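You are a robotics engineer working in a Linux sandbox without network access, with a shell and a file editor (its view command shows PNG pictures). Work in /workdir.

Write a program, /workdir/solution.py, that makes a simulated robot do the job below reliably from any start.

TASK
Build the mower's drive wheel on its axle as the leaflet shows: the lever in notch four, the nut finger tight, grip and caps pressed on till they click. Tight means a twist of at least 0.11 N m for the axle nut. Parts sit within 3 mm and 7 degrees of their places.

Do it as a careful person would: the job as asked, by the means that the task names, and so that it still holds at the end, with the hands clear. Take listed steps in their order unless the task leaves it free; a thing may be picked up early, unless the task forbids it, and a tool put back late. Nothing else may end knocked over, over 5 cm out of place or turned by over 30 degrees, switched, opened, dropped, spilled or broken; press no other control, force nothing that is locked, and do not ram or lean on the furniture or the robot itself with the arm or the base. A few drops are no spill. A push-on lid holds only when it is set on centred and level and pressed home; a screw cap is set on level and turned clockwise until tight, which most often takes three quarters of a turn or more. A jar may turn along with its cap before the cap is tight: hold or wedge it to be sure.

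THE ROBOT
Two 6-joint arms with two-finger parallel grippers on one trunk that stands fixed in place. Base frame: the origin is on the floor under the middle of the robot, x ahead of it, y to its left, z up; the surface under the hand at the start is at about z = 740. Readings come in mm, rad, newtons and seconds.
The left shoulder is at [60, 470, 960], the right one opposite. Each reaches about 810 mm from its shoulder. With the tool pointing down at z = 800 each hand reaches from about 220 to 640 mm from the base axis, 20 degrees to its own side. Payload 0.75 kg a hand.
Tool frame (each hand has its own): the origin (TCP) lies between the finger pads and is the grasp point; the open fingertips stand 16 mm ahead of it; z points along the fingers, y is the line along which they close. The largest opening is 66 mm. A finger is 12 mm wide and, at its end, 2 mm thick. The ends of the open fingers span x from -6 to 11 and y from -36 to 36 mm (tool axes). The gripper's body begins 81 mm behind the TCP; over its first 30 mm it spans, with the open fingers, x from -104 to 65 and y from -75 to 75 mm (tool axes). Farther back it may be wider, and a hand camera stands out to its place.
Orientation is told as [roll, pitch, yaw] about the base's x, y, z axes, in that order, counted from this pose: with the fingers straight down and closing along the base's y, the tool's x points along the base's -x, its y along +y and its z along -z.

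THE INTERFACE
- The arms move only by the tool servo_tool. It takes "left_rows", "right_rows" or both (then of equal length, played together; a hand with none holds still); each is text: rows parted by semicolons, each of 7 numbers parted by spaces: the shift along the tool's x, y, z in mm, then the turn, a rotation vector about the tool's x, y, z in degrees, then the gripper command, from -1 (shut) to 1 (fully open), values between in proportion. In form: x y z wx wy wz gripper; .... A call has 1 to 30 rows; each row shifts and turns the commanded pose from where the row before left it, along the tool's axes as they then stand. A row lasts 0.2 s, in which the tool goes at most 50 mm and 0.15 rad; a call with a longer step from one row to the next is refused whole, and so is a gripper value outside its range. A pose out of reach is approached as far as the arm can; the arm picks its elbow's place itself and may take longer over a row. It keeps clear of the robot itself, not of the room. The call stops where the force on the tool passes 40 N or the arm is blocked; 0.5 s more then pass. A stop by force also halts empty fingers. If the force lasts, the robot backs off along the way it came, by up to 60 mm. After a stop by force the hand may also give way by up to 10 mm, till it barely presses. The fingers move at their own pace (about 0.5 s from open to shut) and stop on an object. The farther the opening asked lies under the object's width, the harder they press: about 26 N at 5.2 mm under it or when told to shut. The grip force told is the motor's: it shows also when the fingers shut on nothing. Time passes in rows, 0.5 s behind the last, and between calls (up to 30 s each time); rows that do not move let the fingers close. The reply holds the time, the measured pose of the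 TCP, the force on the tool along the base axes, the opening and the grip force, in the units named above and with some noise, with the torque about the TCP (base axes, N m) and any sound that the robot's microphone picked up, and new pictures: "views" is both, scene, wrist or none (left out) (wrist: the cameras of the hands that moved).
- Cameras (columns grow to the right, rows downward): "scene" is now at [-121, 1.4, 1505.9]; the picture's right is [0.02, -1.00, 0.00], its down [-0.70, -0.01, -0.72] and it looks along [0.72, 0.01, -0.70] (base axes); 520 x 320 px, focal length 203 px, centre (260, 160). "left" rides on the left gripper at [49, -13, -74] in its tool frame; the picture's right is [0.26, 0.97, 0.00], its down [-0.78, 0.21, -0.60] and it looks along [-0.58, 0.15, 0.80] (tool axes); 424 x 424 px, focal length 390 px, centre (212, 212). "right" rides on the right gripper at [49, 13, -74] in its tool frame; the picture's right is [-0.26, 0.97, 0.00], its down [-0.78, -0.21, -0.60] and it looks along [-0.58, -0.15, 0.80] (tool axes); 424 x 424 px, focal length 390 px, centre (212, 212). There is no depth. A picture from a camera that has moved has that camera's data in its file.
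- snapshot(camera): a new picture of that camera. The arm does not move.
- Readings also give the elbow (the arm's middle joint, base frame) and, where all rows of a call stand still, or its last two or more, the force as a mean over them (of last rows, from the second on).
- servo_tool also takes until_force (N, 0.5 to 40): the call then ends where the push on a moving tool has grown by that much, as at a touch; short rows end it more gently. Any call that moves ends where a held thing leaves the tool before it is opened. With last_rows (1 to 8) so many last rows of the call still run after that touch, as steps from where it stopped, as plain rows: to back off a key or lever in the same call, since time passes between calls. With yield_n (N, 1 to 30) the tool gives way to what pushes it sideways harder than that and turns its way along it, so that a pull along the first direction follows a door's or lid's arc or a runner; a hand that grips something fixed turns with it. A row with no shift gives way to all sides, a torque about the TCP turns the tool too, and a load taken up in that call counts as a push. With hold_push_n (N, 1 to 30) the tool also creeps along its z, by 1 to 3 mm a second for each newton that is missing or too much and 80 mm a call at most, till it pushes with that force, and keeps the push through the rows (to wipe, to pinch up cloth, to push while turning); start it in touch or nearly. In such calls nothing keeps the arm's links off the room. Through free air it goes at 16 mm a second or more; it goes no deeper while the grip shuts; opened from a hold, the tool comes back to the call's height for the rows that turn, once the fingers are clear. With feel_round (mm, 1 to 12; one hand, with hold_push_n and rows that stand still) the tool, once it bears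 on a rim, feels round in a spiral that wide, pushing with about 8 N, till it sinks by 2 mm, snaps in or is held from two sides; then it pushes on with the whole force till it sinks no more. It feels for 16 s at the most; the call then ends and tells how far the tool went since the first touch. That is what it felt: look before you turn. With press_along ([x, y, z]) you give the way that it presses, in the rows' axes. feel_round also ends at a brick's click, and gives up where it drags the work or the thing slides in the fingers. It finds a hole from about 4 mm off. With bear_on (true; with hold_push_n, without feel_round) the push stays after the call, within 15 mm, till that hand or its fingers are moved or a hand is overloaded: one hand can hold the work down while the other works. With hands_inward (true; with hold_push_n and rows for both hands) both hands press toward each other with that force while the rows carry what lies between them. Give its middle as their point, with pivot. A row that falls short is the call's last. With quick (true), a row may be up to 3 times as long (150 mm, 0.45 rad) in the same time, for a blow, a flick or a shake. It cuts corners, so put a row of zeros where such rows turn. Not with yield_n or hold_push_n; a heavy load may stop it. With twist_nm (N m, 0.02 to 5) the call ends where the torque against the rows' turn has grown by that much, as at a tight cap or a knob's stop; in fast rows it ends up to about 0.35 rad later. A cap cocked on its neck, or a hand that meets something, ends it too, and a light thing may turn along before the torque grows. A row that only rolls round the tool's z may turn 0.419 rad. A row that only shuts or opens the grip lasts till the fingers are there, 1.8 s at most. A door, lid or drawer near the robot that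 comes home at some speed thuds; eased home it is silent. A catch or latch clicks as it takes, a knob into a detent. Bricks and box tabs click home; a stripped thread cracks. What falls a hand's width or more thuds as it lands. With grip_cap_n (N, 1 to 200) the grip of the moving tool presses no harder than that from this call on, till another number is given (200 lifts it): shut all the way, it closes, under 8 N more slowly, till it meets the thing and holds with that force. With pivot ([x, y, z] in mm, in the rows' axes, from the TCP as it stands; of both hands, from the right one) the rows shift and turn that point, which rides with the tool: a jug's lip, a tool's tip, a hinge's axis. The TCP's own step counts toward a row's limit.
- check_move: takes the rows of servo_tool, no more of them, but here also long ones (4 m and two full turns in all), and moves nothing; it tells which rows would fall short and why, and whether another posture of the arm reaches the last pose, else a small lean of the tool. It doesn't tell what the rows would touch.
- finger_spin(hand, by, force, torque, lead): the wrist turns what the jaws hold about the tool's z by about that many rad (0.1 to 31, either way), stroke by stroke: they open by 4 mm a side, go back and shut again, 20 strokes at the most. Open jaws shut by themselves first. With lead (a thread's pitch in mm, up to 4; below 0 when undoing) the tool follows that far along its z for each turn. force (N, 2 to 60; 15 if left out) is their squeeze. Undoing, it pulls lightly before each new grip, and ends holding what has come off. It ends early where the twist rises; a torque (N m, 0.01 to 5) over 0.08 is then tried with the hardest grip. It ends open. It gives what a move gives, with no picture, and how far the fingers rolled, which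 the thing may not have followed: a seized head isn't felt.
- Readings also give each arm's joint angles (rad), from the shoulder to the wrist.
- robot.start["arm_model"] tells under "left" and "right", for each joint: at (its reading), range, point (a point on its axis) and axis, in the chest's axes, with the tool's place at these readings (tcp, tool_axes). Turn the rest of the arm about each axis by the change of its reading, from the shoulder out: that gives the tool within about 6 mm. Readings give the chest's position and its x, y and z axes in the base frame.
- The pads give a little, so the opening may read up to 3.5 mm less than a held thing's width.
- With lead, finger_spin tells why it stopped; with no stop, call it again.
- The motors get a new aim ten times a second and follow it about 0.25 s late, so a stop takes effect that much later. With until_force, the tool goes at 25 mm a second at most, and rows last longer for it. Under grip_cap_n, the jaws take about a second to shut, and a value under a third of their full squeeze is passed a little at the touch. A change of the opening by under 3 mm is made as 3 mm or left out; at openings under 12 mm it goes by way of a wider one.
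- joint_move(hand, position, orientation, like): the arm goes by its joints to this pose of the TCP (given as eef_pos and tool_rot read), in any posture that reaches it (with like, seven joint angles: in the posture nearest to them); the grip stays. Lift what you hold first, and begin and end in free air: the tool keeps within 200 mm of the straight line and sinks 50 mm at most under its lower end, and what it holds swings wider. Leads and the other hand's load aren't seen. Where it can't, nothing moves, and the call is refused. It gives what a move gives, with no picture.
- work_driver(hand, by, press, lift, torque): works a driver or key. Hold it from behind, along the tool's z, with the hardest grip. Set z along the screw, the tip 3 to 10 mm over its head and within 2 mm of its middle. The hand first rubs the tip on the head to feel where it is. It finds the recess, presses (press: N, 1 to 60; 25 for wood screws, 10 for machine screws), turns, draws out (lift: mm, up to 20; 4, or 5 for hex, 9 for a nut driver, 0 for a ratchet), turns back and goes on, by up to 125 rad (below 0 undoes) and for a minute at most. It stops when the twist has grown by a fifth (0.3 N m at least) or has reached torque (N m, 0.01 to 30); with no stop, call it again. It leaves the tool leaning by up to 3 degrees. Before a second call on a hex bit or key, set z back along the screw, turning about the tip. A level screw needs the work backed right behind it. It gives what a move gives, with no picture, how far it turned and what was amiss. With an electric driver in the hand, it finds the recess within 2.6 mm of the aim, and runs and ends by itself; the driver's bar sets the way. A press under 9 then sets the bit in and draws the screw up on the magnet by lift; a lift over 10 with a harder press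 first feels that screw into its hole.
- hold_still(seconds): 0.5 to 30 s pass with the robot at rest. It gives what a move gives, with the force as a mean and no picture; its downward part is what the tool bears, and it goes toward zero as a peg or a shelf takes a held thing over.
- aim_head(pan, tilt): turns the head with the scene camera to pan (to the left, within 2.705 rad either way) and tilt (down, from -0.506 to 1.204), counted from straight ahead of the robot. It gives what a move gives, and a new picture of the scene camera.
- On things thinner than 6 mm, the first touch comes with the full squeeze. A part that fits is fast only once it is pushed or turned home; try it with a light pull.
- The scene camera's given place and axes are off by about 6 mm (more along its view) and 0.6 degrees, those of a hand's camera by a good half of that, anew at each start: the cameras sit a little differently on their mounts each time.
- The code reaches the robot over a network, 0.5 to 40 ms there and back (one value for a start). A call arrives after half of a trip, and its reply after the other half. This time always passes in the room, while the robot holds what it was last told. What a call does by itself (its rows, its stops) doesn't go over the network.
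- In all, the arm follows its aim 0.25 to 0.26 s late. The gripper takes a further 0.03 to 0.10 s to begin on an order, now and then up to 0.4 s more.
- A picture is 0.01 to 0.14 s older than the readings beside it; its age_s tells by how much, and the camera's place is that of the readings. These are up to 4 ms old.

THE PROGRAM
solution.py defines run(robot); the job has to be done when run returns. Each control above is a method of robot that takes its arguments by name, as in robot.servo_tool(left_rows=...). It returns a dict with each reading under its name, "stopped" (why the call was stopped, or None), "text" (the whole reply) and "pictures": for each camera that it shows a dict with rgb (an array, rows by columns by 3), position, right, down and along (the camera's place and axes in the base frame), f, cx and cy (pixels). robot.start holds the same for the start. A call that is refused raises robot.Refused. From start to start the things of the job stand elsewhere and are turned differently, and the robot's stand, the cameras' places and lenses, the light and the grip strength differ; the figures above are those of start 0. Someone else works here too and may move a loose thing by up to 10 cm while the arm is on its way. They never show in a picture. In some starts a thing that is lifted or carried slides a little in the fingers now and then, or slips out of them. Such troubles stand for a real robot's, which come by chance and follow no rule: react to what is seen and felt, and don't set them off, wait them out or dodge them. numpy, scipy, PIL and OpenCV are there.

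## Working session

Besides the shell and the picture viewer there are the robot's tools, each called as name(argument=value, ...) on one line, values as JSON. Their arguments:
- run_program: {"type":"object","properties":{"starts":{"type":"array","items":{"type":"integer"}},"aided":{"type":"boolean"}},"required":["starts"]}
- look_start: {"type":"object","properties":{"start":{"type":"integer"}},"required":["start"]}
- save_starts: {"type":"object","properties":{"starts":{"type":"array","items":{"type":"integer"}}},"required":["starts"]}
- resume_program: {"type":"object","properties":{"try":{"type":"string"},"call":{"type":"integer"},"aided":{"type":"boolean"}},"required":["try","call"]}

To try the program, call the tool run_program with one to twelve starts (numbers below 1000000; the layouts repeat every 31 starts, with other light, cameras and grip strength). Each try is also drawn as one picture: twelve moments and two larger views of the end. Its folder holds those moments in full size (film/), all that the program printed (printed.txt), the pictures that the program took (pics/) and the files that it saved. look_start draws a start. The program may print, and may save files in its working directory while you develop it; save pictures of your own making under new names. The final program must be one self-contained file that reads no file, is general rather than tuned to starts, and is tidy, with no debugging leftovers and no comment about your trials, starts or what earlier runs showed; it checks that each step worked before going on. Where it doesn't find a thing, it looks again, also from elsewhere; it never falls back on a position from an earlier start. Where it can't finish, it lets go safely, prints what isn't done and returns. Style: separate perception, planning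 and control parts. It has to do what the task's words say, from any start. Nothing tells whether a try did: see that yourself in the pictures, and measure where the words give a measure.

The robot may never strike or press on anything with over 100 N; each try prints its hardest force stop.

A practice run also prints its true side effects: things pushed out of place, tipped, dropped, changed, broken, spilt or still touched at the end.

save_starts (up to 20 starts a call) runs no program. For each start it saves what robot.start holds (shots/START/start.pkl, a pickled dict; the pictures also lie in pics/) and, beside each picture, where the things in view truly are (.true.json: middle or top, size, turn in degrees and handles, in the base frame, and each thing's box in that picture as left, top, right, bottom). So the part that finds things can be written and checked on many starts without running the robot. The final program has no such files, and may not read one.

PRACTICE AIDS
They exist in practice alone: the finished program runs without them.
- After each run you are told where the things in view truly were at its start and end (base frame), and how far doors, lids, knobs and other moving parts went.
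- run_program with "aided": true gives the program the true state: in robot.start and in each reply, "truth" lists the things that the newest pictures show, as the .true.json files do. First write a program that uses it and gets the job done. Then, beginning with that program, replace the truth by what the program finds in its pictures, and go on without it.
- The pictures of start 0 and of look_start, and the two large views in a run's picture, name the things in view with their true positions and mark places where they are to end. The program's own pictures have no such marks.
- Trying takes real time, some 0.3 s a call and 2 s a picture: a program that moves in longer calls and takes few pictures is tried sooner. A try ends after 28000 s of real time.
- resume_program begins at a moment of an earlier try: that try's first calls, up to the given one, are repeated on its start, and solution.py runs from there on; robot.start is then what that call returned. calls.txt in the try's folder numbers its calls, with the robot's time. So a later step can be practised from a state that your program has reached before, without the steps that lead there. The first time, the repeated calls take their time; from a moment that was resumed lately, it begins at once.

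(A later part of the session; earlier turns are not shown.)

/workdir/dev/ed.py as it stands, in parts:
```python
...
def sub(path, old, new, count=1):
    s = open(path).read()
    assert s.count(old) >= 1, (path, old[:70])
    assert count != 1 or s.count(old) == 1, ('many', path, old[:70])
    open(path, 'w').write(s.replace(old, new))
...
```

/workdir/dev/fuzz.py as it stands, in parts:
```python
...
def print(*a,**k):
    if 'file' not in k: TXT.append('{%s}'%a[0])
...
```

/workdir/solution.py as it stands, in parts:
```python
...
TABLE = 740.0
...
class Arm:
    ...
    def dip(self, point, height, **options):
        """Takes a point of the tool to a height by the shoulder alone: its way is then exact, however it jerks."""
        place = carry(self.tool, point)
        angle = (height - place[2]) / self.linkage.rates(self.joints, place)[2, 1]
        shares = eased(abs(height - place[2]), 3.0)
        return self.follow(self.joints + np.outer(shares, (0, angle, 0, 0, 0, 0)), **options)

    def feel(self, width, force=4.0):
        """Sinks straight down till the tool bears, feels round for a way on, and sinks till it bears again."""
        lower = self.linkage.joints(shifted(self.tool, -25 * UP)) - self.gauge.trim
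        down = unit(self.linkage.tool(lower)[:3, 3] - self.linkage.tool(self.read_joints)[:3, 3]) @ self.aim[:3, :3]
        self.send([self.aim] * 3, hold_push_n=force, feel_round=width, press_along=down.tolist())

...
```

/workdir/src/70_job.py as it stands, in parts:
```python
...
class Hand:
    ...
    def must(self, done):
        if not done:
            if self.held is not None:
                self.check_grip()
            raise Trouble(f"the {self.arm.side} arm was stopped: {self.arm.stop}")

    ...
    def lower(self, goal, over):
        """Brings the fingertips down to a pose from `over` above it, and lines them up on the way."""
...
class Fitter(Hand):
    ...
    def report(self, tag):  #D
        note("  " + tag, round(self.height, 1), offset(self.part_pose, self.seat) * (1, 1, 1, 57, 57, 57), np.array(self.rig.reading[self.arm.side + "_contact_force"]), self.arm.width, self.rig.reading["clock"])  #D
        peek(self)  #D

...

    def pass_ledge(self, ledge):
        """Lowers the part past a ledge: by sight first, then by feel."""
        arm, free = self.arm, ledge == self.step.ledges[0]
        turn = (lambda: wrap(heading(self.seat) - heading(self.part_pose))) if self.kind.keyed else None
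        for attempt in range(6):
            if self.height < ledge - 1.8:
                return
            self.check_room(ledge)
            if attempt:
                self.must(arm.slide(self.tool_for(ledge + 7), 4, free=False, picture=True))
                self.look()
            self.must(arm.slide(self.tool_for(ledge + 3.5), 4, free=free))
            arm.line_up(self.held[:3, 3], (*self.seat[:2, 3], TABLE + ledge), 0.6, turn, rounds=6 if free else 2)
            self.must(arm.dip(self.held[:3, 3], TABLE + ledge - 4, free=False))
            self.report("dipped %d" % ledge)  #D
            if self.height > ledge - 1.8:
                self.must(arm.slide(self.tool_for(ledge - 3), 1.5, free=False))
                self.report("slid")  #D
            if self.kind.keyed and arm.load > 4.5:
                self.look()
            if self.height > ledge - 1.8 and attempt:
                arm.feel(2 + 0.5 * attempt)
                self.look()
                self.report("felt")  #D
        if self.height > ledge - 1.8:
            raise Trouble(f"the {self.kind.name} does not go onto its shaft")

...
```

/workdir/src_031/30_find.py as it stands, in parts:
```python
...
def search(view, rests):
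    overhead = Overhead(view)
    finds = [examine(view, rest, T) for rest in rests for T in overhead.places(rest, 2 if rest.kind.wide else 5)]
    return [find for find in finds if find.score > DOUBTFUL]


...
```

```bash
cd /workdir && grep -n -A32 "^class Step" src/14_things.py | head -c 5000; grep -n -A18 "^STEPS" src/14_things.py | head -c 4000; ls runs | sed 's/_.*//' | sort | uniq -c | tail -15; cat mk.sh; ls dev
```

```text
222:class Step:
223-    """One part of the leaflet, with its seat in the fixture's frame."""
224-    kind: Kind
225-    seat: np.ndarray
226-    ledges: tuple             # the heights of its underside at which it meets something unless it is well centred
227-    key: float = None         # the height at which it meets something unless it is turned right
228-    tamp: float = None        # the opening with which the fingertips can press it home
229-    short: float = 0.0        # how far above its seat the fingers let it go
230-    tight: bool = False       # it goes home only under pressure
231-    clicks: bool = False
232-
233-    @property
234-    def depth(self):
235-        """How far above its seat the part is clear of its shaft."""
236-        return (self.ledges[0] if self.seat[:2, 3].any() else AXLE_TOP) - self.seat[2, 3]
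237-
238-
239-NOTCH_FOUR = turn_z(math.radians(-16))
240-THREAD_PITCH, FLAT = 1.5, TURN / 6
241-ON_AXLE, ON_SHAFT = (AXLE_TOP, SHOULDER), (SHAFT_TOP, SHAFT_STEP)
242-STEPS = [
243-    Step(LEVER, pose((0, 0, PLATE_TOP), NOTCH_FOUR), ON_AXLE, key=PEG_TOP),
244-    Step(BUSHING, pose((SHAFT_X, 0, PLATE_TOP)), ON_SHAFT, tamp=14, short=6, tight=True),
245-    Step(SHIELD, pose((0, 0, 26)), ON_AXLE, key=34),
246-    Step(GRIP, pose(NOTCH_FOUR @ (LEVER_POST, 0, 26)), (44,), tamp=0, short=1.5, tight=True, clicks=True),
247-    Step(BEARING, pose((0, 0, 41)), ON_AXLE, tamp=19, short=34, tight=True),
248-    Step(BRONZE_WASHER, pose((SHAFT_X, 0, 34)), ON_SHAFT, tamp=16, short=1),
249-    Step(SLEEVE, pose((0, 0, 50)), ON_AXLE, short=1),
250-    Step(GEAR, pose((SHAFT_X, 0, 37)), ON_SHAFT),
251-    Step(PINION_CAP, pose((SHAFT_X, 0, SHAFT_STEP)), (SHAFT_TOP,), tamp=0, short=1.5, tight=True, clicks=True),
252-    Step(WHEEL, pose((0, 0, 30.3)), (AXLE_TOP, 70), key=45),
253-    Step(BEARING, pose((0, 0, 70)), ON_AXLE, tamp=18, short=5, tight=True),
254-    Step(STEEL_WASHER, pose((0, 0, 80)), (AXLE_TOP,), tamp=14, short=12.5),
242:STEPS = [
243-    Step(LEVER, pose((0, 0, PLATE_TOP), NOTCH_FOUR), ON_AXLE, key=PEG_TOP),
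244-    Step(BUSHING, pose((SHAFT_X, 0, PLATE_TOP)), ON_SHAFT, tamp=14, short=6, tight=True),
245-    Step(SHIELD, pose((0, 0, 26)), ON_AXLE, key=34),
246-    Step(GRIP, pose(NOTCH_FOUR @ (LEVER_POST, 0, 26)), (44,), tamp=0, short=1.5, tight=True, clicks=True),
247-    Step(BEARING, pose((0, 0, 41)), ON_AXLE, tamp=19, short=34, tight=True),
248-    Step(BRONZE_WASHER, pose((SHAFT_X, 0, 34)), ON_SHAFT, tamp=16, short=1),
249-    Step(SLEEVE, pose((0, 0, 50)), ON_AXLE, short=1),
250-    Step(GEAR, pose((SHAFT_X, 0, 37)), ON_SHAFT),
251-    Step(PINION_CAP, pose((SHAFT_X, 0, SHAFT_STEP)), (SHAFT_TOP,), tamp=0, short=1.5, tight=True, clicks=True),
252-    Step(WHEEL, pose((0, 0, 30.3)), (AXLE_TOP, 70), key=45),
253-    Step(BEARING, pose((0, 0, 70)), ON_AXLE, tamp=18, short=5, tight=True),
254-    Step(STEEL_WASHER, pose((0, 0, 80)), (AXLE_TOP,), tamp=14, short=12.5),
255-    Step(NUT, pose((0, 0, 82.4)), (AXLE_TOP,), short=10),
256-    Step(HUB_CAP, pose((0, 0, 64)), (75,), tamp=0, short=2, tight=True, clicks=True),
257-]
258-KINDS = {step.kind.name: step.kind for step in STEPS}
      1 038
     12 039
     12 040
     12 041
      4 042
     10 043
      5 044
     12 045
      1 046
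      1 047
      1 048
      1 049
      1 050
      1 051
      1 052
#!/bin/bash
cd /workdir; cat src/*.py > solution.py; for f in "$@"; do cat dev/$f.py >> solution.py; done; python3 -m py_compile solution.py
an1.py
an2.py
base.py
boards.pkl
chk.py
data9.py
det.py
devtail.py
ds.py
ed.py
err1.py
err2.py
exp1.py
exp2.py
false.py
final_042.py
final_045.py
fix.pkl
fix2.pkl
fix3.pkl
fixposes.pkl
fuzz.py
fz.py
gaps.py
grav.py
grid.py
jj.py
lead.py
lead2.py
lead3.py
lg.py
lib.py
map.py
mb.py
mb2.py
mb3.py
mb4.py
mbf.py
mbp.py
mock.py
names.py
neg.py
neg2.py
neg3.py
odd.py
oor.py
opt.py
opt_ends.py
opt_odd.py
opt_w.py
ortho.py
parts.pkl
picks.py
pp.py
sc.py
sh.py
st.py
stiff.py
stiff2.py
t1.py
t2.py
t3.py
t4.py
t5.py
tr.py
tri.py
wh.py
wl.py
```

```bash
cd /workdir && ls runs/052_start230 runs/051_start230 runs/046_start230; for r in 046 047 048 049 050 051 052; do echo == $r; head -c 600 runs/${r}_start230/printed.txt; done; grep -n "" runs/045_start230/calls.txt | wc -l
```

```text
runs/046_start230:
calls.txt
film
film.png
keep
log.pkl
moves.pkl
notes.txt
pics
printed.txt
pushes.pkl
show
solution.py
state_137.pkl
state_166.pkl
state_238.pkl
state_298.pkl
state_327.pkl
state_365.pkl
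state_399.pkl
state_449.pkl
state_519.pkl
state_54.pkl
state_571.pkl
state_88.pkl

runs/051_start230:
calls.txt
film
film.png
pics
printed.txt
solution.py

runs/052_start230:
calls.txt
film
film.png
pics
printed.txt
solution.py
== 046
The wheel is built.
== 047
{'stopped': None, 'left_eef_pos': [394.4, -111.7, 849.8], 'left_tool_rot': [-0.066, 0.545, 1.684], 'left_contact_force': [0.5, -2.6, 0.7], 'left_wrist_torque': [-0.01, -0.02, 0.02], 'left_gripper_width': 20.6, 'left_grasp_force': 30.9, 'left_joint angles': [0.998, 0.951, 0.0, 0.841, 0.23, 0.838, 2.592], 'left_elbow': [211.1, 235.9, 1086.2], "left joints allow a turn about the tool's z of": [5.585, -0.349]}
{'name': 'ball bearing', 'centre': [400.0, -115.0, 814.0], 'size': [28.0, 28.0, 9.0], 'yaw': -138.0, 'tilt': 0, 'foot_top_z': [810.0, 819.0]}
{'name': 'ball bearing', 'centre': [400.0, -115.== 048
{'stopped': None, 'left_eef_pos': [392.2, -110.4, 843.2], 'left_tool_rot': [-0.058, 0.534, 1.689], 'left_contact_force': [0.4, -0.8, 4.8], 'left_wrist_torque': [0.07, 0.03, 0.0], 'left_gripper_width': 20.6, 'left_grasp_force': 30.9, 'left_joint angles': [1.0, 0.958, 0.0, 0.845, 0.232, 0.841, 2.592], 'left_elbow': [211.1, 234.9, 1084.2], "left joints allow a turn about the tool's z of": [5.585, -0.349]}
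{'name': 'ball bearing', 'centre': [400.0, -115.0, 814.0], 'size': [28.0, 28.0, 9.0], 'yaw': -138.0, 'tilt': 0, 'foot_top_z': [810.0, 819.0]}
{'name': 'drive wheel', 'centre': [400.0, -115.0, 79== 049
{'stopped': None, 'left_eef_pos': [394.4, -111.7, 844.0], 'left_tool_rot': [-0.068, 0.526, 1.686], 'left_contact_force': [3.9, -8.0, -1.5], 'left_wrist_torque': [0.1, 0.06, -0.02], 'left_gripper_width': 20.3, 'left_grasp_force': 30.9, 'left_joint angles': [1.002, 0.97, 0.0, 0.815, 0.211, 0.86, 2.608], 'left_elbow': [212.1, 232.9, 1080.2], "left joints allow a turn about the tool's z of": [5.585, -0.349]}
{'name': 'ball bearing', 'centre': [400.0, -115.0, 814.0], 'size': [28.0, 28.0, 9.0], 'yaw': -138.0, 'tilt': 0, 'foot_top_z': [810.0, 819.0]}
{'name': 'drive wheel', 'centre': [400.0, -115.0, == 050
{'eef_pos': [395.0, -112.0, 850.8], 'tool_rot': [-0.072, 0.531, 1.682], 'contact_force': [-2.0, 1.1, 0.5], 'wrist_torque': [0.06, 0.06, -0.01], 'gripper_width': 20.6, 'grasp_force': 30.9, 'joint angles': [1.0, 0.962, 0.0, 0.81, 0.211, 0.869, 2.604]} None 
{'name': 'steel washer', 'centre': [401.0, -115.0, 844.0], 'size': [22.0, 21.0, 2.0], 'yaw': 57.0, 'tilt': 3, 'foot_top_z': [842.0, 845.0]}
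== 051
{'eef_pos': [394.3, -111.1, 842.3], 'tool_rot': [-0.065, 0.519, 1.686], 'contact_force': [0.1, -2.1, 0.9], 'wrist_torque': [0.11, 0.06, -0.02], 'gripper_width': 20.3, 'grasp_force': 30.9, 'joint angles': [1.002, 0.976, 0.0, 0.81, 0.209, 0.867, 2.608]} None 
{'name': 'steel washer', 'centre': [400.0, -114.0, 835.0], 'size': [22.0, 21.0, 2.0], 'yaw': 57.0, 'tilt': 3, 'foot_top_z': [833.0, 837.0]}
== 052
{'eef_pos': [394.2, -111.6, 833.8], 'tool_rot': [-0.08, 0.594, 1.695], 'contact_force': [0.2, 0.4, 5.1], 'mean force': [1.23, 0.47, 5.11], 'wrist_torque': [-0.05, 0.18, 0.02], 'gripper_width': 11.5, 'grasp_force': 31.5, 'joint angles': [0.998, 0.935, 0.0, 0.946, 0.265, 0.702, 2.564]} None clock: 1213.7
left_eef_pos: [394.2, -111.6, 833.8]
left_tool_rot: [-0.08, 0.594, 1.695]
left_contact_force: [0.2, 0.4, 5.1]
left_mean force: [1.23, 0.47, 5.11]
left_wrist_torque: [-0.05, 0.18, 0.02]
left_gripper_width: 11.5
left_grasp_force: 31.5
left_joint angles: [0.998, 0.935, 0.0, 0.946, 0.265, 0.702, 2.5943
```

```bash
cd /workdir && cp -r src src_045 && grep -n "AXLE_TOP, \|SHAFT_TOP\b.*=\|flat" src/14_things.py | head -20; cat > /tmp/dips.py <<'E'
import re,glob,sys,collections
import numpy as np
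rows=[]
for f in sorted(glob.glob('/workdir/runs/0[34]*/notes.txt')):
    if not re.search('runs/(039|040|041|044|046)',f): continue
    L=open(f).read().split('\n')
    for i,l in enumerate(L):
        if 'dipped' in l and len(rows)<3: print(l[:200]); rows.append(1)
E
python3 /tmp/dips.py; cat dev/opt.py dev/opt_w.py
```

```text
6:PLATE_TOP, PEG_TOP, SHAFT_STEP, SHAFT_TOP, SHOULDER, AXLE_TOP, SHAFT_X = 18.0, 27.1, 51.6, 57.6, 80.0, 95.2, -42.0
64:    def flat(self):
241:ON_AXLE, ON_SHAFT = (AXLE_TOP, SHOULDER), (SHAFT_TOP, SHAFT_STEP)
251:    Step(PINION_CAP, pose((SHAFT_X, 0, SHAFT_STEP)), (SHAFT_TOP,), tamp=0, short=1.5, tight=True, clicks=True),
252:    Step(WHEEL, pose((0, 0, 30.3)), (AXLE_TOP, 70), key=45),
 115   dipped 95 90.1 [-1.2 -0.7 72.3 -0.2  0.2 -0. ] [0.9 2.4 1.1] 17.0 266.8
 118   dipped 80 76.0 [-1.  -0.7 58.2 -0.1  0.1  0.1] [-3.5 -3.9  0.1] 17.0 269.8
 145   dipped 57 52.8 [-1.3 -1.  35.5 -0.3  0.4 -0. ] [-3.1 -2.4  1.2] 18.7 324.1
PEEK=True

LAST=12
```

```bash
cd /workdir && python3 - <<'E'
exec(open('/workdir/dev/ed.py').read())
sub('src/70_job.py','''    def pass_ledge(self, ledge):
        """Lowers the part past a ledge: by sight first, then by feel."""
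''','''    def dip_under(self, ledge):
        """Dips the part to just under a ledge; where only friction has stopped the arm short, it aims lower."""
        arm, point, goal = self.arm, self.held[:3, 3], ledge - 4
        self.must(arm.dip(point, TABLE + goal, free=False))
        self.report("dipped %d" % ledge)  #D
        if ledge - 1.8 < self.height < ledge + 1 and arm.load < 5:
            self.must(arm.dip(point, TABLE + 2 * goal - self.height, free=False))
            self.report("deeper %d" % ledge)  #D

    def pass_ledge(self, ledge):
        """Lowers the part past a ledge: by sight first, then by feel, which a flat part bears less well."""
''')
sub('src/70_job.py','''            self.must(arm.dip(self.held[:3, 3], TABLE + ledge - 4, free=False))
            self.report("dipped %d" % ledge)  #D
''','''            self.dip_under(ledge)
''')
sub('src/70_job.py','''            if self.height > ledge - 1.8 and attempt:
''','''            if self.height > ledge - 1.8 and attempt > 2 * self.kind.flat:
''')
E
sed -n 60,68p src/14_things.py; echo "" > dev/opt_n.py; ./mk.sh devtail opt_n && grep -n "^PEEK\|^LAST\|^MOST" solution.py
```

```text
    def keyed(self):
        return self.period == TURN

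    @property
    def flat(self):
        return self.height < 4

    @property
    def wide(self):
```

```bash
cd /workdir && grep -n "PEEK\|LAST\|MOST" solution.py | head; cat dev/opt_w.py
```

```text
3147:    left = [step for step in STEPS[:LAST] if not job.bench or step not in job.bench.built][:MOST]  #D
3167:LOG=[];MOVES=[];PUSHES=[];PEEK=False;LAST=99;MOST=99;_N=[0,0];_OUT=open('notes.txt','w')
3258:    if not PEEK: return

LAST=12
```

run_program(starts=[248,249,250,251,252,253,254,255,256,257,258,259])

```text
start 248: the program ran to its end; ended at 1675 s after 850 calls; force stops 1, the hardest at 41 N; side effects: none; picture: runs/053_start248/film.png
truly, at the start (base frame, mm): bronze bushing middle [300.0, -340.0, 748.0], turned 155.0 degrees; height lever middle [540.0, -368.0, 753.0], turned -75.0 degrees; dust shield middle [549.0, -152.0, 747.0], turned -151.0 degrees; pinion gear middle [296.0, -416.0, 747.0], turned 118.0 degrees; ball bearing middle [277.0, 214.0, 744.0], turned 83.0 degrees; ball bearing middle [226.0, 68.0, 744.0], turned 42.0 degrees; spacer sleeve middle [342.0, 322.0, 750.0], turned 62.0 degrees; drive wheel middle [502.0, 235.0, 763.0], turned 79.0 degrees; lever grip middle [437.0, -221.0, 751.0], turned -98.0 degrees; hub cap middle [323.0, -156.0, 758.0], turned -170.0 degrees; leaflet middle [752.0, -25.0, 873.0], turned -92.0 degrees
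truly, at the end (base frame, mm): height lever middle [382.0, -77.0, 771.0], turned -106.0 degrees; ball bearing middle [400.0, -15.0, 814.0], turned 118.0 degrees; drive wheel middle [400.0, -15.0, 793.0], turned 175.0 degrees; steel washer middle [400.0, -15.0, 820.0], turned -19.0 degrees; lever grip middle [363.0, -142.0, 780.0], turned -23.0 degrees; axle nut middle [400.0, -15.0, 827.0], turned 177.0 degrees; hub cap middle [400.0, -15.0, 822.0], turned 79.0 degrees; crank gear middle [450.0, -620.0, 751.0], turned -55.0 degrees; sump cover middle [302.0, -714.0, 766.0], turned -90.0 degrees; camshaft middle [470.0, -710.0, 784.0], turned -140.0 degrees; drive pulley middle [525.0, -615.0, 749.0], turned -90.0 degrees
the dust shield stands 6 mm above its seat
The wheel is built.

start 249: the program ran to its end; ended at 1618 s after 780 calls; force stops 2, the hardest at 46 N; side effects: none; picture: runs/053_start249/film.png
truly, at the start (base frame, mm): height lever middle [644.0, -341.0, 753.0], turned 86.0 degrees; dust shield middle [396.0, -226.0, 747.0], turned -87.0 degrees; pinion gear middle [398.0, -477.0, 747.0], turned -74.0 degrees; ball bearing middle [515.0, 380.0, 744.0], turned 163.0 degrees; drive wheel middle [437.0, 189.0, 763.0], turned 85.0 degrees; lever grip middle [263.0, -117.0, 751.0], turned -73.0 degrees; pinion cap middle [477.0, -445.0, 744.0], turned 22.0 degrees; hub cap middle [513.0, -270.0, 758.0], turned 144.0 degrees; camshaft middle [470.0, -710.0, 784.0], turned -140.0 degrees; crank gear middle [450.0, -620.0, 751.0], turned -55.0 degrees; drive pulley middle [525.0, -615.0, 749.0], turned -90.0 degrees; sump cover middle [302.0, -714.0, 766.0], turned -90.0 degrees; drive hub middle [545.0, -865.0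, 756.0], turned -90.0 degrees
truly, at the end (base frame, mm): height lever middle [382.0, -77.0, 771.0], turned -106.0 degrees; ball bearing middle [400.0, -15.0, 814.0], turned 4.0 degrees; drive wheel middle [400.0, -15.0, 793.0], turned -165.0 degrees; steel washer middle [400.0, -15.0, 820.0], turned -14.0 degrees; lever grip middle [364.0, -142.0, 780.0], turned -45.0 degrees; axle nut middle [400.0, -15.0, 828.0], turned -15.0 degrees; hub cap middle [400.0, -15.0, 822.0], turned -63.0 degrees; crank gear middle [450.0, -620.0, 751.0], turned -55.0 degrees; sump cover middle [302.0, -714.0, 766.0], turned -90.0 degrees; camshaft middle [470.0, -710.0, 784.0], turned -140.0 degrees; drive pulley middle [525.0, -615.0, 749.0], turned -90.0 degrees
the lever grip is not where it was
The wheel is built.

start 250: the program ran to its end; ended at 1683 s after 801 calls; force stops 2, the hardest at 43 N; side effects: none; picture: runs/053_start250/film.png
truly, at the start (base frame, mm): bronze bushing middle [414.0, 77.0, 748.0], turned -166.0 degrees; height lever middle [593.0, 45.0, 753.0], turned 98.0 degrees; dust shield middle [415.0, -423.0, 747.0], turned 85.0 degrees; ball bearing middle [364.0, 25.0, 744.0], turned 3.0 degrees; ball bearing middle [339.0, -40.0, 744.0], turned -6.0 degrees; spacer sleeve middle [436.0, 401.0, 750.0], turned -64.0 degrees; drive wheel middle [438.0, 216.0, 763.0], turned 167.0 degrees; lever grip middle [332.0, -548.0, 751.0], turned -14.0 degrees; hub cap middle [645.0, -261.0, 758.0], turned -76.0 degrees
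truly, at the end (base frame, mm): height lever middle [432.0, -127.0, 771.0], turned -106.0 degrees; ball bearing middle [450.0, -65.0, 814.0], turned -3.0 degrees; drive wheel middle [450.0, -65.0, 793.0], turned -107.0 degrees; steel washer middle [450.0, -65.0, 820.0], turned 71.0 degrees; lever grip middle [414.0, -192.0, 780.0], turned 117.0 degrees; axle nut middle [450.0, -65.0, 828.0], turned -18.0 degrees; hub cap middle [450.0, -65.0, 822.0], turned -53.0 degrees; sump cover middle [352.0, -764.0, 766.0], turned -90.0 degrees; crank gear middle [500.0, -670.0, 751.0], turned -55.0 degrees; camshaft middle [520.0, -760.0, 784.0], turned -140.0 degrees; drive pulley middle [575.0, -665.0, 749.0], turned -90.0 degrees
The wheel is built.

start 251: the program ran to its end; ended at 1533 s after 739 calls; force stops 0; side effects: none; picture: runs/053_start251/film.png
truly, at the start (base frame, mm): bronze bushing middle [458.0, -300.0, 748.0], turned -77.0 degrees; height lever middle [402.0, -586.0, 753.0], turned 28.0 degrees; dust shield middle [572.0, -351.0, 747.0], turned -67.0 degrees; pinion gear middle [358.0, -471.0, 747.0], turned -13.0 degrees; ball bearing middle [407.0, 55.0, 744.0], turned 113.0 degrees; drive wheel middle [574.0, 174.0, 763.0], turned -175.0 degrees; lever grip middle [459.0, -446.0, 751.0], turned 49.0 degrees; axle nut middle [391.0, 99.0, 745.0], turned 167.0 degrees; hub cap middle [594.0, -205.0, 758.0], turned 138.0 degrees
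truly, at the end (base frame, mm): drive wheel middle [450.0, -165.0, 793.0], turned 179.0 degrees; lever grip middle [414.0, -292.0, 780.0], turned 125.0 degrees; hub cap middle [450.0, -165.0, 822.0], turned 139.0 degrees
the drive wheel is not in the fingers, which stand at 0 mm
The wheel is built.

start 252: the program ran to its end; ended at 1748 s after 850 calls; force stops 1, the hardest at 42 N; side effects: none; picture: runs/053_start252/film.png
truly, at the start (base frame, mm): bronze bushing middle [332.0, -543.0, 748.0], turned 86.0 degrees; height lever middle [594.0, -380.0, 753.0], turned 87.0 degrees; dust shield middle [452.0, -412.0, 747.0], turned -65.0 degrees; pinion gear middle [328.0, -147.0, 747.0], turned -111.0 degrees; ball bearing middle [351.0, 126.0, 744.0], turned 32.0 degrees; ball bearing middle [367.0, 254.0, 744.0], turned 99.0 degrees; spacer sleeve middle [360.0, 315.0, 750.0], turned -3.0 degrees; drive wheel middle [534.0, 112.0, 763.0], turned 112.0 degrees; steel washer middle [300.0, 255.0, 755.0], turned -90.0 degrees; lever grip middle [495.0, -286.0, 751.0], turned -37.0 degrees; axle nut middle [499.0, 309.0, 745.0], turned -140.0 degrees; hub cap middle [304.0, -5.0, 758.0], turned -120.0 degrees; leaflet middle [808.0, -166.0, 873.0], turned -91.0 degrees
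truly, at the end (base frame, mm): height lever middle [432.0, -177.0, 771.0], turned -107.0 degrees; ball bearing middle [450.0, -115.0, 814.0], turned -120.0 degrees; drive wheel middle [449.0, -115.0, 793.0], turned 52.0 degrees; steel washer middle [450.0, -115.0, 820.0], turned 66.0 degrees; lever grip middle [413.0, -241.0, 780.0], turned 4.0 degrees; axle nut middle [450.0, -115.0, 827.0], turned -95.0 degrees; hub cap middle [449.0, -115.0, 822.0], turned -164.0 degrees; crank gear middle [500.0, -720.0, 751.0], turned -55.0 degrees; sump cover middle [352.0, -814.0, 766.0], turned -90.0 degrees
the lever grip is not where it was
the ball bearing is not in the fingers, which stand at 0 mm
The wheel is built.

start 253: the program ran to its end; ended at 1325 s after 538 calls; force stops 0; side effects: none; picture: runs/053_start253/film.png
truly, at the start (base frame, mm): bronze bushing middle [594.0, -173.0, 748.0], turned -8.0 degrees; height lever middle [685.0, -401.0, 753.0], turned -104.0 degrees; dust shield middle [444.0, -289.0, 747.0], turned 122.0 degrees; bronze washer middle [305.0, -350.0, 755.0], turned -90.0 degrees; pinion gear middle [321.0, -178.0, 747.0], turned 63.0 degrees; ball bearing middle [592.0, 28.0, 744.0], turned 111.0 degrees; ball bearing middle [321.0, 360.0, 744.0], turned -86.0 degrees; spacer sleeve middle [368.0, 99.0, 750.0], turned 29.0 degrees; drive wheel middle [540.0, 175.0, 763.0], turned 6.0 degrees; lever grip middle [354.0, -502.0, 751.0], turned -15.0 degrees; axle nut middle [467.0, 327.0, 745.0], turned 18.0 degrees; hub cap middle [600.0, -114.0, 758.0], turned 59.0 degrees
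truly, at the end (base frame, mm): height lever middle [432.0, -127.0, 771.0], turned -106.0 degrees; dust shield middle [464.0, -133.0, 774.0], turned -128.0 degrees; bronze washer middle [305.0, -350.0, 755.0], turned -90.0 degrees; pinion gear middle [321.0, -178.0, 747.0], turned 63.0 degrees; ball bearing middle [592.0, 28.0, 744.0], turned 111.0 degrees; ball bearing middle [321.0, 360.0, 744.0], turned -86.0 degrees; spacer sleeve middle [368.0, 99.0, 750.0], turned 29.0 degrees; drive wheel middle [540.0, 175.0, 763.0], turned 6.0 degrees; steel washer middle [300.0, 305.0, 755.0], turned -90.0 degrees; lever grip middle [354.0, -502.0, 751.0], turned -15.0 degrees; axle nut middle [467.0, 327.0, 745.0], turned 18.0 degrees; hub cap middle [600.0, -114.0, 758.0], turned 59.0 degrees; sump cover middle [352.0, -764.0, 766.0], turned -90.0 degrees; crank gear middle [500.0, -670.0, 751.0], turned -55.0 degrees; camshaft middle [520.0, -760.0, 784.0], turned -140.0 degrees; drive pulley middle [575.0, -665.0, 749.0], turned -90.0 degrees
the dust shield is not in the fingers, which stand at 0 mm
the dust shield is not found
the dust shield is not found
the dust shield is not found
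Stopping: the dust shield is not found
Not done: dust shield, lever grip, ball bearing, bronze washer, spacer sleeve, pinion gear, pinion cap, drive wheel, ball bearing, steel washer, axle nut, hub cap

start 254: the program ran to its end; ended at 1560 s after 759 calls; force stops 1, the hardest at 44 N; side effects: none; picture: runs/053_start254/film.png
truly, at the start (base frame, mm): height lever middle [497.0, -496.0, 753.0], turned -87.0 degrees; dust shield middle [374.0, -332.0, 747.0], turned 70.0 degrees; pinion gear middle [428.0, -592.0, 747.0], turned -58.0 degrees; ball bearing middle [585.0, -96.0, 744.0], turned -113.0 degrees; ball bearing middle [234.0, 105.0, 744.0], turned 121.0 degrees; spacer sleeve middle [399.0, 16.0, 750.0], turned 153.0 degrees; drive wheel middle [492.0, 206.0, 763.0], turned 144.0 degrees; lever grip middle [492.0, -330.0, 751.0], turned -167.0 degrees; hub cap middle [511.0, -101.0, 758.0], turned -88.0 degrees
truly, at the end (base frame, mm): height lever middle [382.0, -177.0, 771.0], turned -106.0 degrees; drive wheel middle [400.0, -115.0, 793.0], turned -162.0 degrees; lever grip middle [364.0, -242.0, 780.0], turned 140.0 degrees; axle nut middle [400.0, -115.0, 827.0], turned -140.0 degrees; hub cap middle [400.0, -115.0, 822.0], turned -84.0 degrees; crank gear middle [450.0, -720.0, 751.0], turned -55.0 degrees; sump cover middle [302.0, -814.0, 766.0], turned -90.0 degrees; drive pulley middle [525.0, -715.0, 749.0], turned -90.0 degrees; camshaft middle [470.0, -810.0, 784.0], turned -140.0 degrees
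the axle nut is not where it was
The wheel is built.

start 255: the program ran to its end; ended at 1957 s after 1000 calls; force stops 2, the hardest at 41 N; side effects: none; picture: runs/053_start255/film.png
truly, at the start (base frame, mm): bronze bushing middle [498.0, -376.0, 748.0], turned 71.0 degrees; height lever middle [663.0, -365.0, 753.0], turned -100.0 degrees; dust shield middle [530.0, -236.0, 747.0], turned 148.0 degrees; bronze washer middle [355.0, -300.0, 755.0], turned -90.0 degrees; pinion gear middle [365.0, -387.0, 747.0], turned -16.0 degrees; ball bearing middle [419.0, 450.0, 744.0], turned 145.0 degrees; ball bearing middle [437.0, 365.0, 744.0], turned 164.0 degrees; spacer sleeve middle [583.0, 377.0, 750.0], turned 112.0 degrees; drive wheel middle [560.0, 223.0, 763.0], turned 8.0 degrees; steel washer middle [350.0, 355.0, 755.0], turned -90.0 degrees; lever grip middle [441.0, -521.0, 751.0], turned 117.0 degrees; axle nut middle [381.0, 141.0, 745.0], turned 146.0 degrees; hub cap middle [361.0, 60.0, 758.0], turned 88.0 degrees
truly, at the end (base frame, mm): height lever middle [483.0, -77.0, 771.0], turned -106.0 degrees; drive wheel middle [500.0, -15.0, 793.0], turned 44.0 degrees; lever grip middle [464.0, -142.0, 780.0], turned -52.0 degrees; hub cap middle [500.0, -15.0, 822.0], turned 74.0 degrees; sump cover middle [402.0, -714.0, 766.0], turned -90.0 degrees; crank gear middle [550.0, -620.0, 751.0], turned -55.0 degrees; camshaft middle [570.0, -710.0, 784.0], turned -140.0 degrees; drive pulley middle [625.0, -615.0, 749.0], turned -90.0 degrees
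the height lever is not where it was put
The wheel is built.

start 256: the program ran to its end; ended at 1851 s after 861 calls; force stops 0; side effects: none; picture: runs/053_start256/film.png
truly, at the start (base frame, mm): height lever middle [590.0, -126.0, 753.0], turned -71.0 degrees; dust shield middle [530.0, -353.0, 747.0], turned 49.0 degrees; pinion gear middle [259.0, -289.0, 747.0], turned -114.0 degrees; ball bearing middle [273.0, 137.0, 744.0], turned 51.0 degrees; ball bearing middle [326.0, 2.0, 744.0], turned 167.0 degrees; spacer sleeve middle [296.0, 255.0, 750.0], turned -25.0 degrees; drive wheel middle [507.0, 143.0, 763.0], turned 165.0 degrees; steel washer middle [300.0, 305.0, 755.0], turned -90.0 degrees; lever grip middle [643.0, -242.0, 751.0], turned -102.0 degrees; pinion cap middle [402.0, -290.0, 744.0], turned -98.0 degrees; axle nut middle [327.0, 63.0, 745.0], turned 36.0 degrees; hub cap middle [287.0, -78.0, 758.0], turned -13.0 degrees
truly, at the end (base frame, mm): height lever middle [432.0, -127.0, 771.0], turned -107.0 degrees; ball bearing middle [450.0, -65.0, 814.0], turned 22.0 degrees; drive wheel middle [450.0, -66.0, 793.0], turned -150.0 degrees; steel washer middle [450.0, -65.0, 820.0], turned 67.0 degrees; lever grip middle [413.0, -191.0, 780.0], turned 153.0 degrees; hub cap middle [450.0, -66.0, 822.0], turned -110.0 degrees; sump cover middle [352.0, -764.0, 766.0], turned -90.0 degrees; crank gear middle [500.0, -670.0, 751.0], turned -55.0 degrees; drive pulley middle [575.0, -665.0, 749.0], turned -90.0 degrees
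the height lever sits cocked
the spacer sleeve is not where it was
The wheel is built.

start 257: the program ran to its end; ended at 1528 s after 753 calls; force stops 0; side effects: none; picture: runs/053_start257/film.png
truly, at the start (base frame, mm): bronze bushing middle [628.0, -286.0, 748.0], turned 112.0 degrees; height lever middle [300.0, -212.0, 753.0], turned 125.0 degrees; dust shield middle [450.0, -339.0, 747.0], turned -99.0 degrees; pinion gear middle [234.0, -458.0, 747.0], turned 78.0 degrees; ball bearing middle [238.0, -74.0, 744.0], turned -42.0 degrees; ball bearing middle [404.0, 329.0, 744.0], turned -19.0 degrees; spacer sleeve middle [303.0, -34.0, 750.0], turned -146.0 degrees; drive wheel middle [422.0, 164.0, 763.0], turned -80.0 degrees; steel washer middle [250.0, 255.0, 755.0], turned -90.0 degrees; lever grip middle [448.0, -472.0, 751.0], turned -54.0 degrees; pinion cap middle [479.0, -241.0, 744.0], turned 78.0 degrees; hub cap middle [507.0, 3.0, 758.0], turned 140.0 degrees
truly, at the end (base frame, mm): height lever middle [382.0, -177.0, 771.0], turned -106.0 degrees; drive wheel middle [400.0, -115.0, 793.0], turned 0.0 degrees; lever grip middle [363.0, -241.0, 780.0], turned -25.0 degrees; hub cap middle [400.0, -115.0, 822.0], turned 150.0 degrees; crank gear middle [450.0, -720.0, 751.0], turned -55.0 degrees; sump cover middle [302.0, -814.0, 766.0], turned -90.0 degrees; drive pulley middle [525.0, -715.0, 749.0], turned -90.0 degrees; camshaft middle [470.0, -810.0, 784.0], turned -140.0 degrees
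The wheel is built.

start 258: the program ran to its end; ended at 1596 s after 784 calls; force stops 3, the hardest at 46 N; side effects: none; picture: runs/053_start258/film.png
truly, at the start (base frame, mm): bronze bushing middle [394.0, -121.0, 748.0], turned 23.0 degrees; height lever middle [489.0, -294.0, 753.0], turned -45.0 degrees; dust shield middle [409.0, -492.0, 747.0], turned -172.0 degrees; pinion gear middle [604.0, -432.0, 747.0], turned -68.0 degrees; ball bearing middle [353.0, 111.0, 744.0], turned 73.0 degrees; ball bearing middle [354.0, -213.0, 744.0], turned -108.0 degrees; spacer sleeve middle [355.0, 348.0, 750.0], turned 116.0 degrees; drive wheel middle [516.0, 236.0, 763.0], turned 21.0 degrees; steel washer middle [350.0, 255.0, 755.0], turned -90.0 degrees; lever grip middle [727.0, -460.0, 751.0], turned 169.0 degrees; pinion cap middle [514.0, -497.0, 744.0], turned -164.0 degrees; axle nut middle [524.0, 74.0, 745.0], turned -166.0 degrees; hub cap middle [674.0, -281.0, 758.0], turned 19.0 degrees
truly, at the end (base frame, mm): height lever middle [483.0, -177.0, 771.0], turned -105.0 degrees; ball bearing middle [500.0, -115.0, 814.0], turned -70.0 degrees; drive wheel middle [500.0, -115.0, 793.0], turned 1.0 degrees; steel washer middle [500.0, -115.0, 820.0], turned 99.0 degrees; lever grip middle [465.0, -242.0, 780.0], turned -54.0 degrees; axle nut middle [500.0, -115.0, 827.0], turned -16.0 degrees; hub cap middle [500.0, -115.0, 822.0], turned 60.0 degrees; sump cover middle [402.0, -814.0, 766.0], turned -90.0 degrees; crank gear middle [550.0, -720.0, 751.0], turned -55.0 degrees
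The wheel is built.

start 259: the program ran to its end; ended at 1599 s after 767 calls; force stops 0; side effects: none; picture: runs/053_start259/film.png
truly, at the start (base frame, mm): bronze bushing middle [531.0, -243.0, 748.0], turned 106.0 degrees; height lever middle [600.0, -450.0, 753.0], turned -94.0 degrees; dust shield middle [372.0, -297.0, 747.0], turned 20.0 degrees; pinion gear middle [443.0, -440.0, 747.0], turned 56.0 degrees; ball bearing middle [581.0, -118.0, 744.0], turned -29.0 degrees; ball bearing middle [305.0, 31.0, 744.0], turned 39.0 degrees; spacer sleeve middle [356.0, 44.0, 750.0], turned -5.0 degrees; drive wheel middle [508.0, 121.0, 763.0], turned -6.0 degrees; lever grip middle [520.0, -338.0, 751.0], turned 1.0 degrees; axle nut middle [502.0, -119.0, 745.0], turned 151.0 degrees; hub cap middle [283.0, -175.0, 758.0], turned 83.0 degrees
truly, at the end (base frame, mm): height lever middle [383.0, -177.0, 771.0], turned -105.0 degrees; ball bearing middle [400.0, -115.0, 814.0], turned -6.0 degrees; drive wheel middle [400.0, -116.0, 793.0], turned -74.0 degrees; steel washer middle [400.0, -115.0, 820.0], turned 102.0 degrees; lever grip middle [365.0, -242.0, 780.0], turned 37.0 degrees; hub cap middle [400.0, -116.0, 822.0], turned 73.0 degrees; crank gear middle [450.0, -720.0, 751.0], turned -55.0 degrees; sump cover middle [302.0, -814.0, 766.0], turned -90.0 degrees; drive pulley middle [525.0, -715.0, 749.0], turned -90.0 degrees
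The wheel is built.
```

```bash
cd /workdir && grep -n "dust shield" runs/053_start253/notes.txt | head -20; awk 'NR>=1' runs/053_start253/notes.txt | sed -n '/dust shield/,$p' | head -c 7000; ls runs/053_start253 runs/053_start253/show | head -c 2500
```

```text
85:  73   found dust shield 0.77 [1. 0.] [ 441.7 -288.4  742. ] 122
178: 180 CHECKPOINT dust shield
179: 180 dust shield right cost 0.2 lean 7.0 via None
188: 191   shut dust shield 20.2 off [-0.9  0.   0.  -0.  -1.  -0. ]
193: 196 PRINT the dust shield is not in the fingers, which stand at 0 mm
285: 300 PRINT the dust shield is not found
289: 304   built dust shield 0.17 0.17 608 [ 0.  -0.1 62.2 -0.8 -0.5 -2.5]
292: 306   built dust shield 0.15 0.15 460 [ 0.3 -0.2  5.1  1.   0.8  0.7]
296: 310   built dust shield 0.21 0.21 453 [-0.  -0.1  4.   0.8 -0.5 -1.1]
403: 426 PRINT the dust shield is not found
406: 428   built dust shield 0.2 0.2 628 [-0.1 -0.1 69.5  1.7  0.8  1.5]
409: 430   built dust shield 0.16 0.16 468 [-0.1 -0.   6.8 -2.2  0.9  0.3]
413: 434   built dust shield 0.2 0.2 430 [ 0.1  0.1  0.5 -0.4 -2.2  2.2]
508: 536 PRINT the dust shield is not found
521:<run_path>.Missing: the dust shield is not found
523: 536 PRINT Stopping: the dust shield is not found
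525: 538 PRINT Not done: dust shield, lever grip, ball bearing, bronze washer, spacer sleeve, pinion gear, pinion cap, drive wheel, ball bearing, steel washer, axle nut, hub cap
  73   found dust shield 0.77 [1. 0.] [ 441.7 -288.4  742. ] 122
  73   found height lever 0.76 [1. 0.] [ 681.3 -407.8  747.6] -104
  73   found ball bearing 0.88 [1. 0.] [589.4  27.7 748.5] 0
  73   found spacer sleeve 0.84 [1. 0.] [365.8  99.  760. ] 0
  73   found hub cap 0.81 [1. 0.] [ 598.  -111.5  775. ] 0
  73   found axle nut 0.81 [1. 0.] [464.  327.8 750. ] 18
  73   found steel washer 0.75 [ 1. 14.] [297.8 305.7 756.3] 0
  73   found pinion cap 0.72 [1. 0.] [ 260.  -306.3  748. ] 0
  73   found lever grip 0.69 [ 0. 11.] [ 351.4 -502.1  753. ] 165
  73   found bronze washer 0.69 [ 1. 14.] [ 302.5 -349.1  757. ] 0
  73   found pinion gear 0.63 [1. 0.] [ 319.  -176.5  754. ] 12
  73   found bronze bushing 0.57 [1. 0.] [ 593.5 -172.7  756. ] 0
  73 CHECKPOINT height lever
  73 height lever right cost 4.6 lean 15.0 via [ 516.6 -474.6  740. ]
  74     aim  [ 0.5 -0.3 -1.5]
  75   confirm 0.59 0.51 [0.3 0.5 0. ]
  78     line up [3.2 0.7] 0.0 0.0
  79     line up [ 0. -0.] 0.0 -2.251079967554915
  80     lower [ 0.3 -0.2 -0.3] 0.98
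  81   shut height lever 8.8 off [-0.7  0.1  0.3 -0.5 -0.2 -0.2]
  83   held 0.43 94 8.8 [  2.3   0.9 -10.2   0.   -9.   -0.1]
  84     aim  [0.2 0.2 0.7]
  86   held 0.45 94 8.8 [-0.1 -0.1  0.1  0.1  0.1  0.1]
  92   confirm 0.8 0.77 [-1.  -1.4  0.6]
  92 height lever right cost 0.2 lean -0.0 via None
  93     aim  [0.5 0.1 0.5]
  94   confirm 0.73 0.72 [-0.3 -0.3  0.6]
  97     line up [ 4.3 -0.2] 0.0 0.0
  98     line up [0.2 0.2] 0.0 0.45015773005582105
  99     lower [ 2.5 -0.1  0.9] 1.4
 100   shut height lever 17.0 off [ 1.8  0.1  0.7  0.2  0.3 -0.3]
 102   held 0.63 221 17.0 [-0.1 -0.1  0.   0.3 -1.4 -1.1]
 103     aim  [ 0.4 -0.2  0.4]
 104   held 0.68 226 17.0 [-1.9 -0.5 -0.6  1.  -2.7  1.3]
 104   fixture 0.87 174 [ 0.4  0.2  0.  -0.  -0.  -0.1]
 106     line up [-0.5 -1.4] -0.12814561230569366 0.0
 107     line up [0.3 0.2] -0.21409973147826555 -1.6363918032321862
 108   dipped 95 91.7 [-0.5 -0.4 73.7 -0.6  0.3  0.2] [2.6 2.4 2.7] 17.0 273.1
 109     line up [ 0.5 -0.3] 0.1106305455644696 0.0
 110   dipped 80 77.2 [-0.2  0.6 59.2  0.2  0.1 -0.2] [-0.5  1.3  4.2] 17.0 276.4
 112   wiggled 23.8 [ 0.3  1.6  5.8  0.4  0.2 -0. ] [7.3 8.7 2.3] 17.0 285.6
 113   down 18.4 [ 0.6  1.6  0.4  0.3  0.  -0.2] [2.2 2.9 3.6] 17.0 287.4
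 117     aim  [0.5 0.5 1.3]
 118   fixture 0.63 692 [ 0.6  0.1 -0.5 -0.1  0.  -0.1]
 118   built height lever 0.62 0.62 351 [-0.2  0.1 -0.1 -1.7 -2.1  0.7]
 118 CHECKPOINT bronze bushing
 118 bronze bushing right cost 0.4 lean 15.0 via None
 119     aim  [ 0.  -0.7  1.3]
 121   confirm 0.55 0.55 [-0.3  0.5  0.2]
 123     line up [3.7 2.4] 0.0 0.0
 124     line up [ 0.4 -1.1] 0.0 -0.5550402806397869
 125     line up [-0.1 -1.3] 0.0 -0.5473151471837809
 126     line up [-0.4 -1.2] 0.0 -0.14450576024569273
 127     line up [-0.5 -1.2] 0.0 -0.1439702309845643
 128     line up [-0.5 -1.1] 0.0 -0.4445592978569266
 130     lower [0.5 0.4 0.6] 0.8
 131   shut bronze bushing 18.6 off [-0.4 -0.1 -0.   0.5  0.3  0. ]
 133   held 0.64 284 18.6 [ 0.4 -0.2 -0.6  0.  -1.3  0. ]
 134     aim  [1.9 0.9 3.1]
 135   held 0.59 286 18.6 [ 0.3 -0.  -0.2  0.2  0.9  0.1]
 135   fixture 0.65 673 [ 0.1  0.3 -0.3 -0.1  0.  -0. ]
 137     line up [-1.1  0.7] 0.0 0.0
 138     line up [1.4 1.1] 0.0 -2.774150517407975
 139     line up [2.5 1.4] 0.0 -0.13221850425077264
 140     line up [2.2 1.3] 0.0 0.35762930577743646
 141     line up [1.7 1.1] 0.0 0.9753600612866649
 142     line up [1.7 1. ] 0.0 1.6583536609008434
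 144   dipped 57 53.1 [ 0.5 -0.6 35.5 -0.3 -0.2  0.2] [-0.2  0.   1.2] 18.6 347.8
 145     line up [1.9 0.6] 0.0 0.0
 146     line up [ 0.1 -0.8] 0.0 1.0945358260157718
 148   dipped 51 50.5 [-0.1 -0.1 32.9 -0.2  0.   0. ] [-1.4 -0.6  2.3] 18.6 352.7
 149   deeper 51 47.6 [-0.4  0.1 30.1 -0.3  0.2  0. ] [-1.4 -1.8  2.2] 18.6 354.2
 150   down 38.9 [-0.1  0.6 21.4  0.1 -0.  -0.1] [2.3 1.  1.9] 18.6 356.0
 151   down 28.9 [-0.1  0.3 11.4 -0.1  0.2 -0.1] [-0.2 -0.1  0.7] 18.6 357.7
 152   down 25.3 [ 0.4  0.9  7.8  0.   0.1 -0.2] [-0.5 -2.1  6.8] 18.6 359.4
 153   down 25.1 [ 0.4  0.9  7.6  0.1  0.1 -0.2] [-1.  -3.1  8.1] 18.6 360.9
 154   wiggled 23.5 [ 0.2  0.7  5.9 -0.  -0.4  0.7] [ 1.9  2.3 -2.2] 18.6 366.5
 158     aim  [0.1 0.1 0.7]
 159   fixture 0.65 885 [-0.1  0.5 -0.1 -0.2 -0.  -0. ]
 161     line up [0.3 0.5] 0.0 0.0
 163   tamp [ 0.5  0.6 -1.6] 6.3 13.4 right lean 0
 164     press 6 [ 0.7  0.5 35.8] [ 0.1 -0.2 -0.1] [-3.1 -3.2  8.3] 8.61 0
 165     press 7 [ 0.8  0.5 35.6] [ 0.1 -0.2 -0.1] [ 1.9  2.1 16.2] 15.37 0
 166     press 13 [ 0.7  0.4 33.9] [ 0.1 -0.1 -0.1] [-0.1 -0.6 14.4] 14.59 0
 167     press 14 [ 0.5  0.3 33.2] [ 0.1 -0.1 -0.1] [ 0.9  1.4 18.3] 17.54 0
 168     press 20 [ 0.6  0.3 33.1] [ 0.   0.  -0.1] [-5.3 -6.8 21.8] 21.17 0
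 169     press 26 [ 0.6  0.4 33.1] [ 0.2 -0.1 -0.1] [-1.9 -2.8 27.1] 31.22 0
 170     press 29 [ 0.6  0.4 33.1] [ 0.2 -0.1 -0.1] [ 3.4  2.7 33.6] 32.94 0
 170   tamped 17.077365003574755 18.0
 176     aim  [0.3 0.3 1.8]
 179     aim  [0. 0. 0.]
 180   fixture 0.81 848 [-0.3 -0.1 -0.  -0.   0.1  0. ]
 180   built bronze bushing 0.77 0.77 131 [-0.1  0.   0.4 -0.6 -0.6  0. ]
 180 CHECKPOINT dust shield
 180 dust shield right cost 0.2 lean 7.0 via None
 181     aim  [ 0.5 -0.9  0.2]
 183     aim  [ 0.5 -0.  -0. ]
 184     hole 0.76 0.08 0
 184   confirm 0.68 0.68 [ 0.4 -0.  -0.2]
 187     line up [2.7 1.3] 0.0 0.0
 188     line up [-2.5 -1.1] 0.0 0.6811439235534635
 189     line up [-0.3 -0.5] 0.0 1.1596582834673654
 190     lower [-0.7 -0.2  0.2] 1.2
 191   shut dust shield 20.2 off [-0.9  0.   0.  -0.  -1.  -0. ]
 193   held 0.6 386 20.2 [-0.6 -0.2 -0.1 -0.   0.1  0.4]
 194     aim  [0.5 0.2 0.5]
 195 STOP  the held thing left the tool
 196     aim  [0.2 0.1 0.1]
 196 PRINT the dust shield is not in the fingers, which stand at 0 mm
 200     aim  [0.  0.1 0.2]
 201   hunt 0 of 1 left (0, 1158)
 202     aim  [-0.3 -0.2  0.2]
 203   hunt 0 of 1 left (0, 1052)
 204     aim  [-0.2 -0.2  0.1]
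 205   hunt 0 of 1 left (0, 978)
 206     aim  [0.3 0.1 0.1]
 207   hunt 0 of 1 left (0, 907)
 208     aim  [-0.2  0.4  0.5]
 209   hunt 0 of 1 left (0, 764)
 210     aim  [-0.1 -0.1 -0. ]
 211   hunt 0 of 1 left (0, 681)
 212     aim  [ 0.2 -0.   0.1]
 214     aim  [-0.4 -0.   0. ]
 215   hunt 0 of 1 left (0, 544)
 216     aim  [ 0.  -0.2  0.1]
 217   hunt 0 of 1 left (0, 519)
 218     aim  [ 0.3 -1.   0.2]
 219   hunt 0 of 1 left (0, 413)
 220     aim  [-0.   0.1 -0. ]
 222     aim  [0. 0. 0.]
 223   hunt 0 of 1 left (0, 306)
 224     aim  [ 0.2 -0.   0.2]
 225   hunt 0 of 1 left (0, 232)
 226     aim  [ 0.2 -0.   0.1]
 228     aim  [-0.2 -0.  -0.1]
 229   hunt 0 of 1 left (0, 88)
 230     aim  [ 0.1 -0.2 -0.9]
 231   hunt 0 of 1 left (0, 84)
 232     aim  [ 0.1 -0.2  0.1]
 233   hunt 0 of 1 left (0, 29)
 234     aim  [-0.1  0.1  0. ]
 236     aim  [0. 0. 0.]
 237   hunt 0 of 1 left (0, 22)
 238     aim  [0.3 0.1 0.2]
 239   hunt 0 of 1 left (0, 16)
 240     aim  [ 0.6 -0.4  0.4]
 242     aim  [-0.1runs/053_start253:
calls.txt
film
film.png
keep
log.pkl
moves.pkl
notes.txt
pics
printed.txt
pushes.pkl
show
solution.py
state_118.pkl
state_180.pkl
state_73.pkl

runs/053_start253/show:
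0069_001.jpg
0071_002.jpg
0073_003.jpg
0075_004.jpg
0083_005.jpg
0086_006.jpg
0092_007.jpg
0094_008.jpg
0102_009.jpg
0104_010.jpg
0118_011.jpg
0121_012.jpg
0133_013.jpg
0135_014.jpg
0180_015.jpg
0184_016.jpg
0193_017.jpg
0304_018.jpg
0306_019.jpg
0310_020.jpg
0428_021.jpg
0430_022.jpg
0434_023.jpg
```

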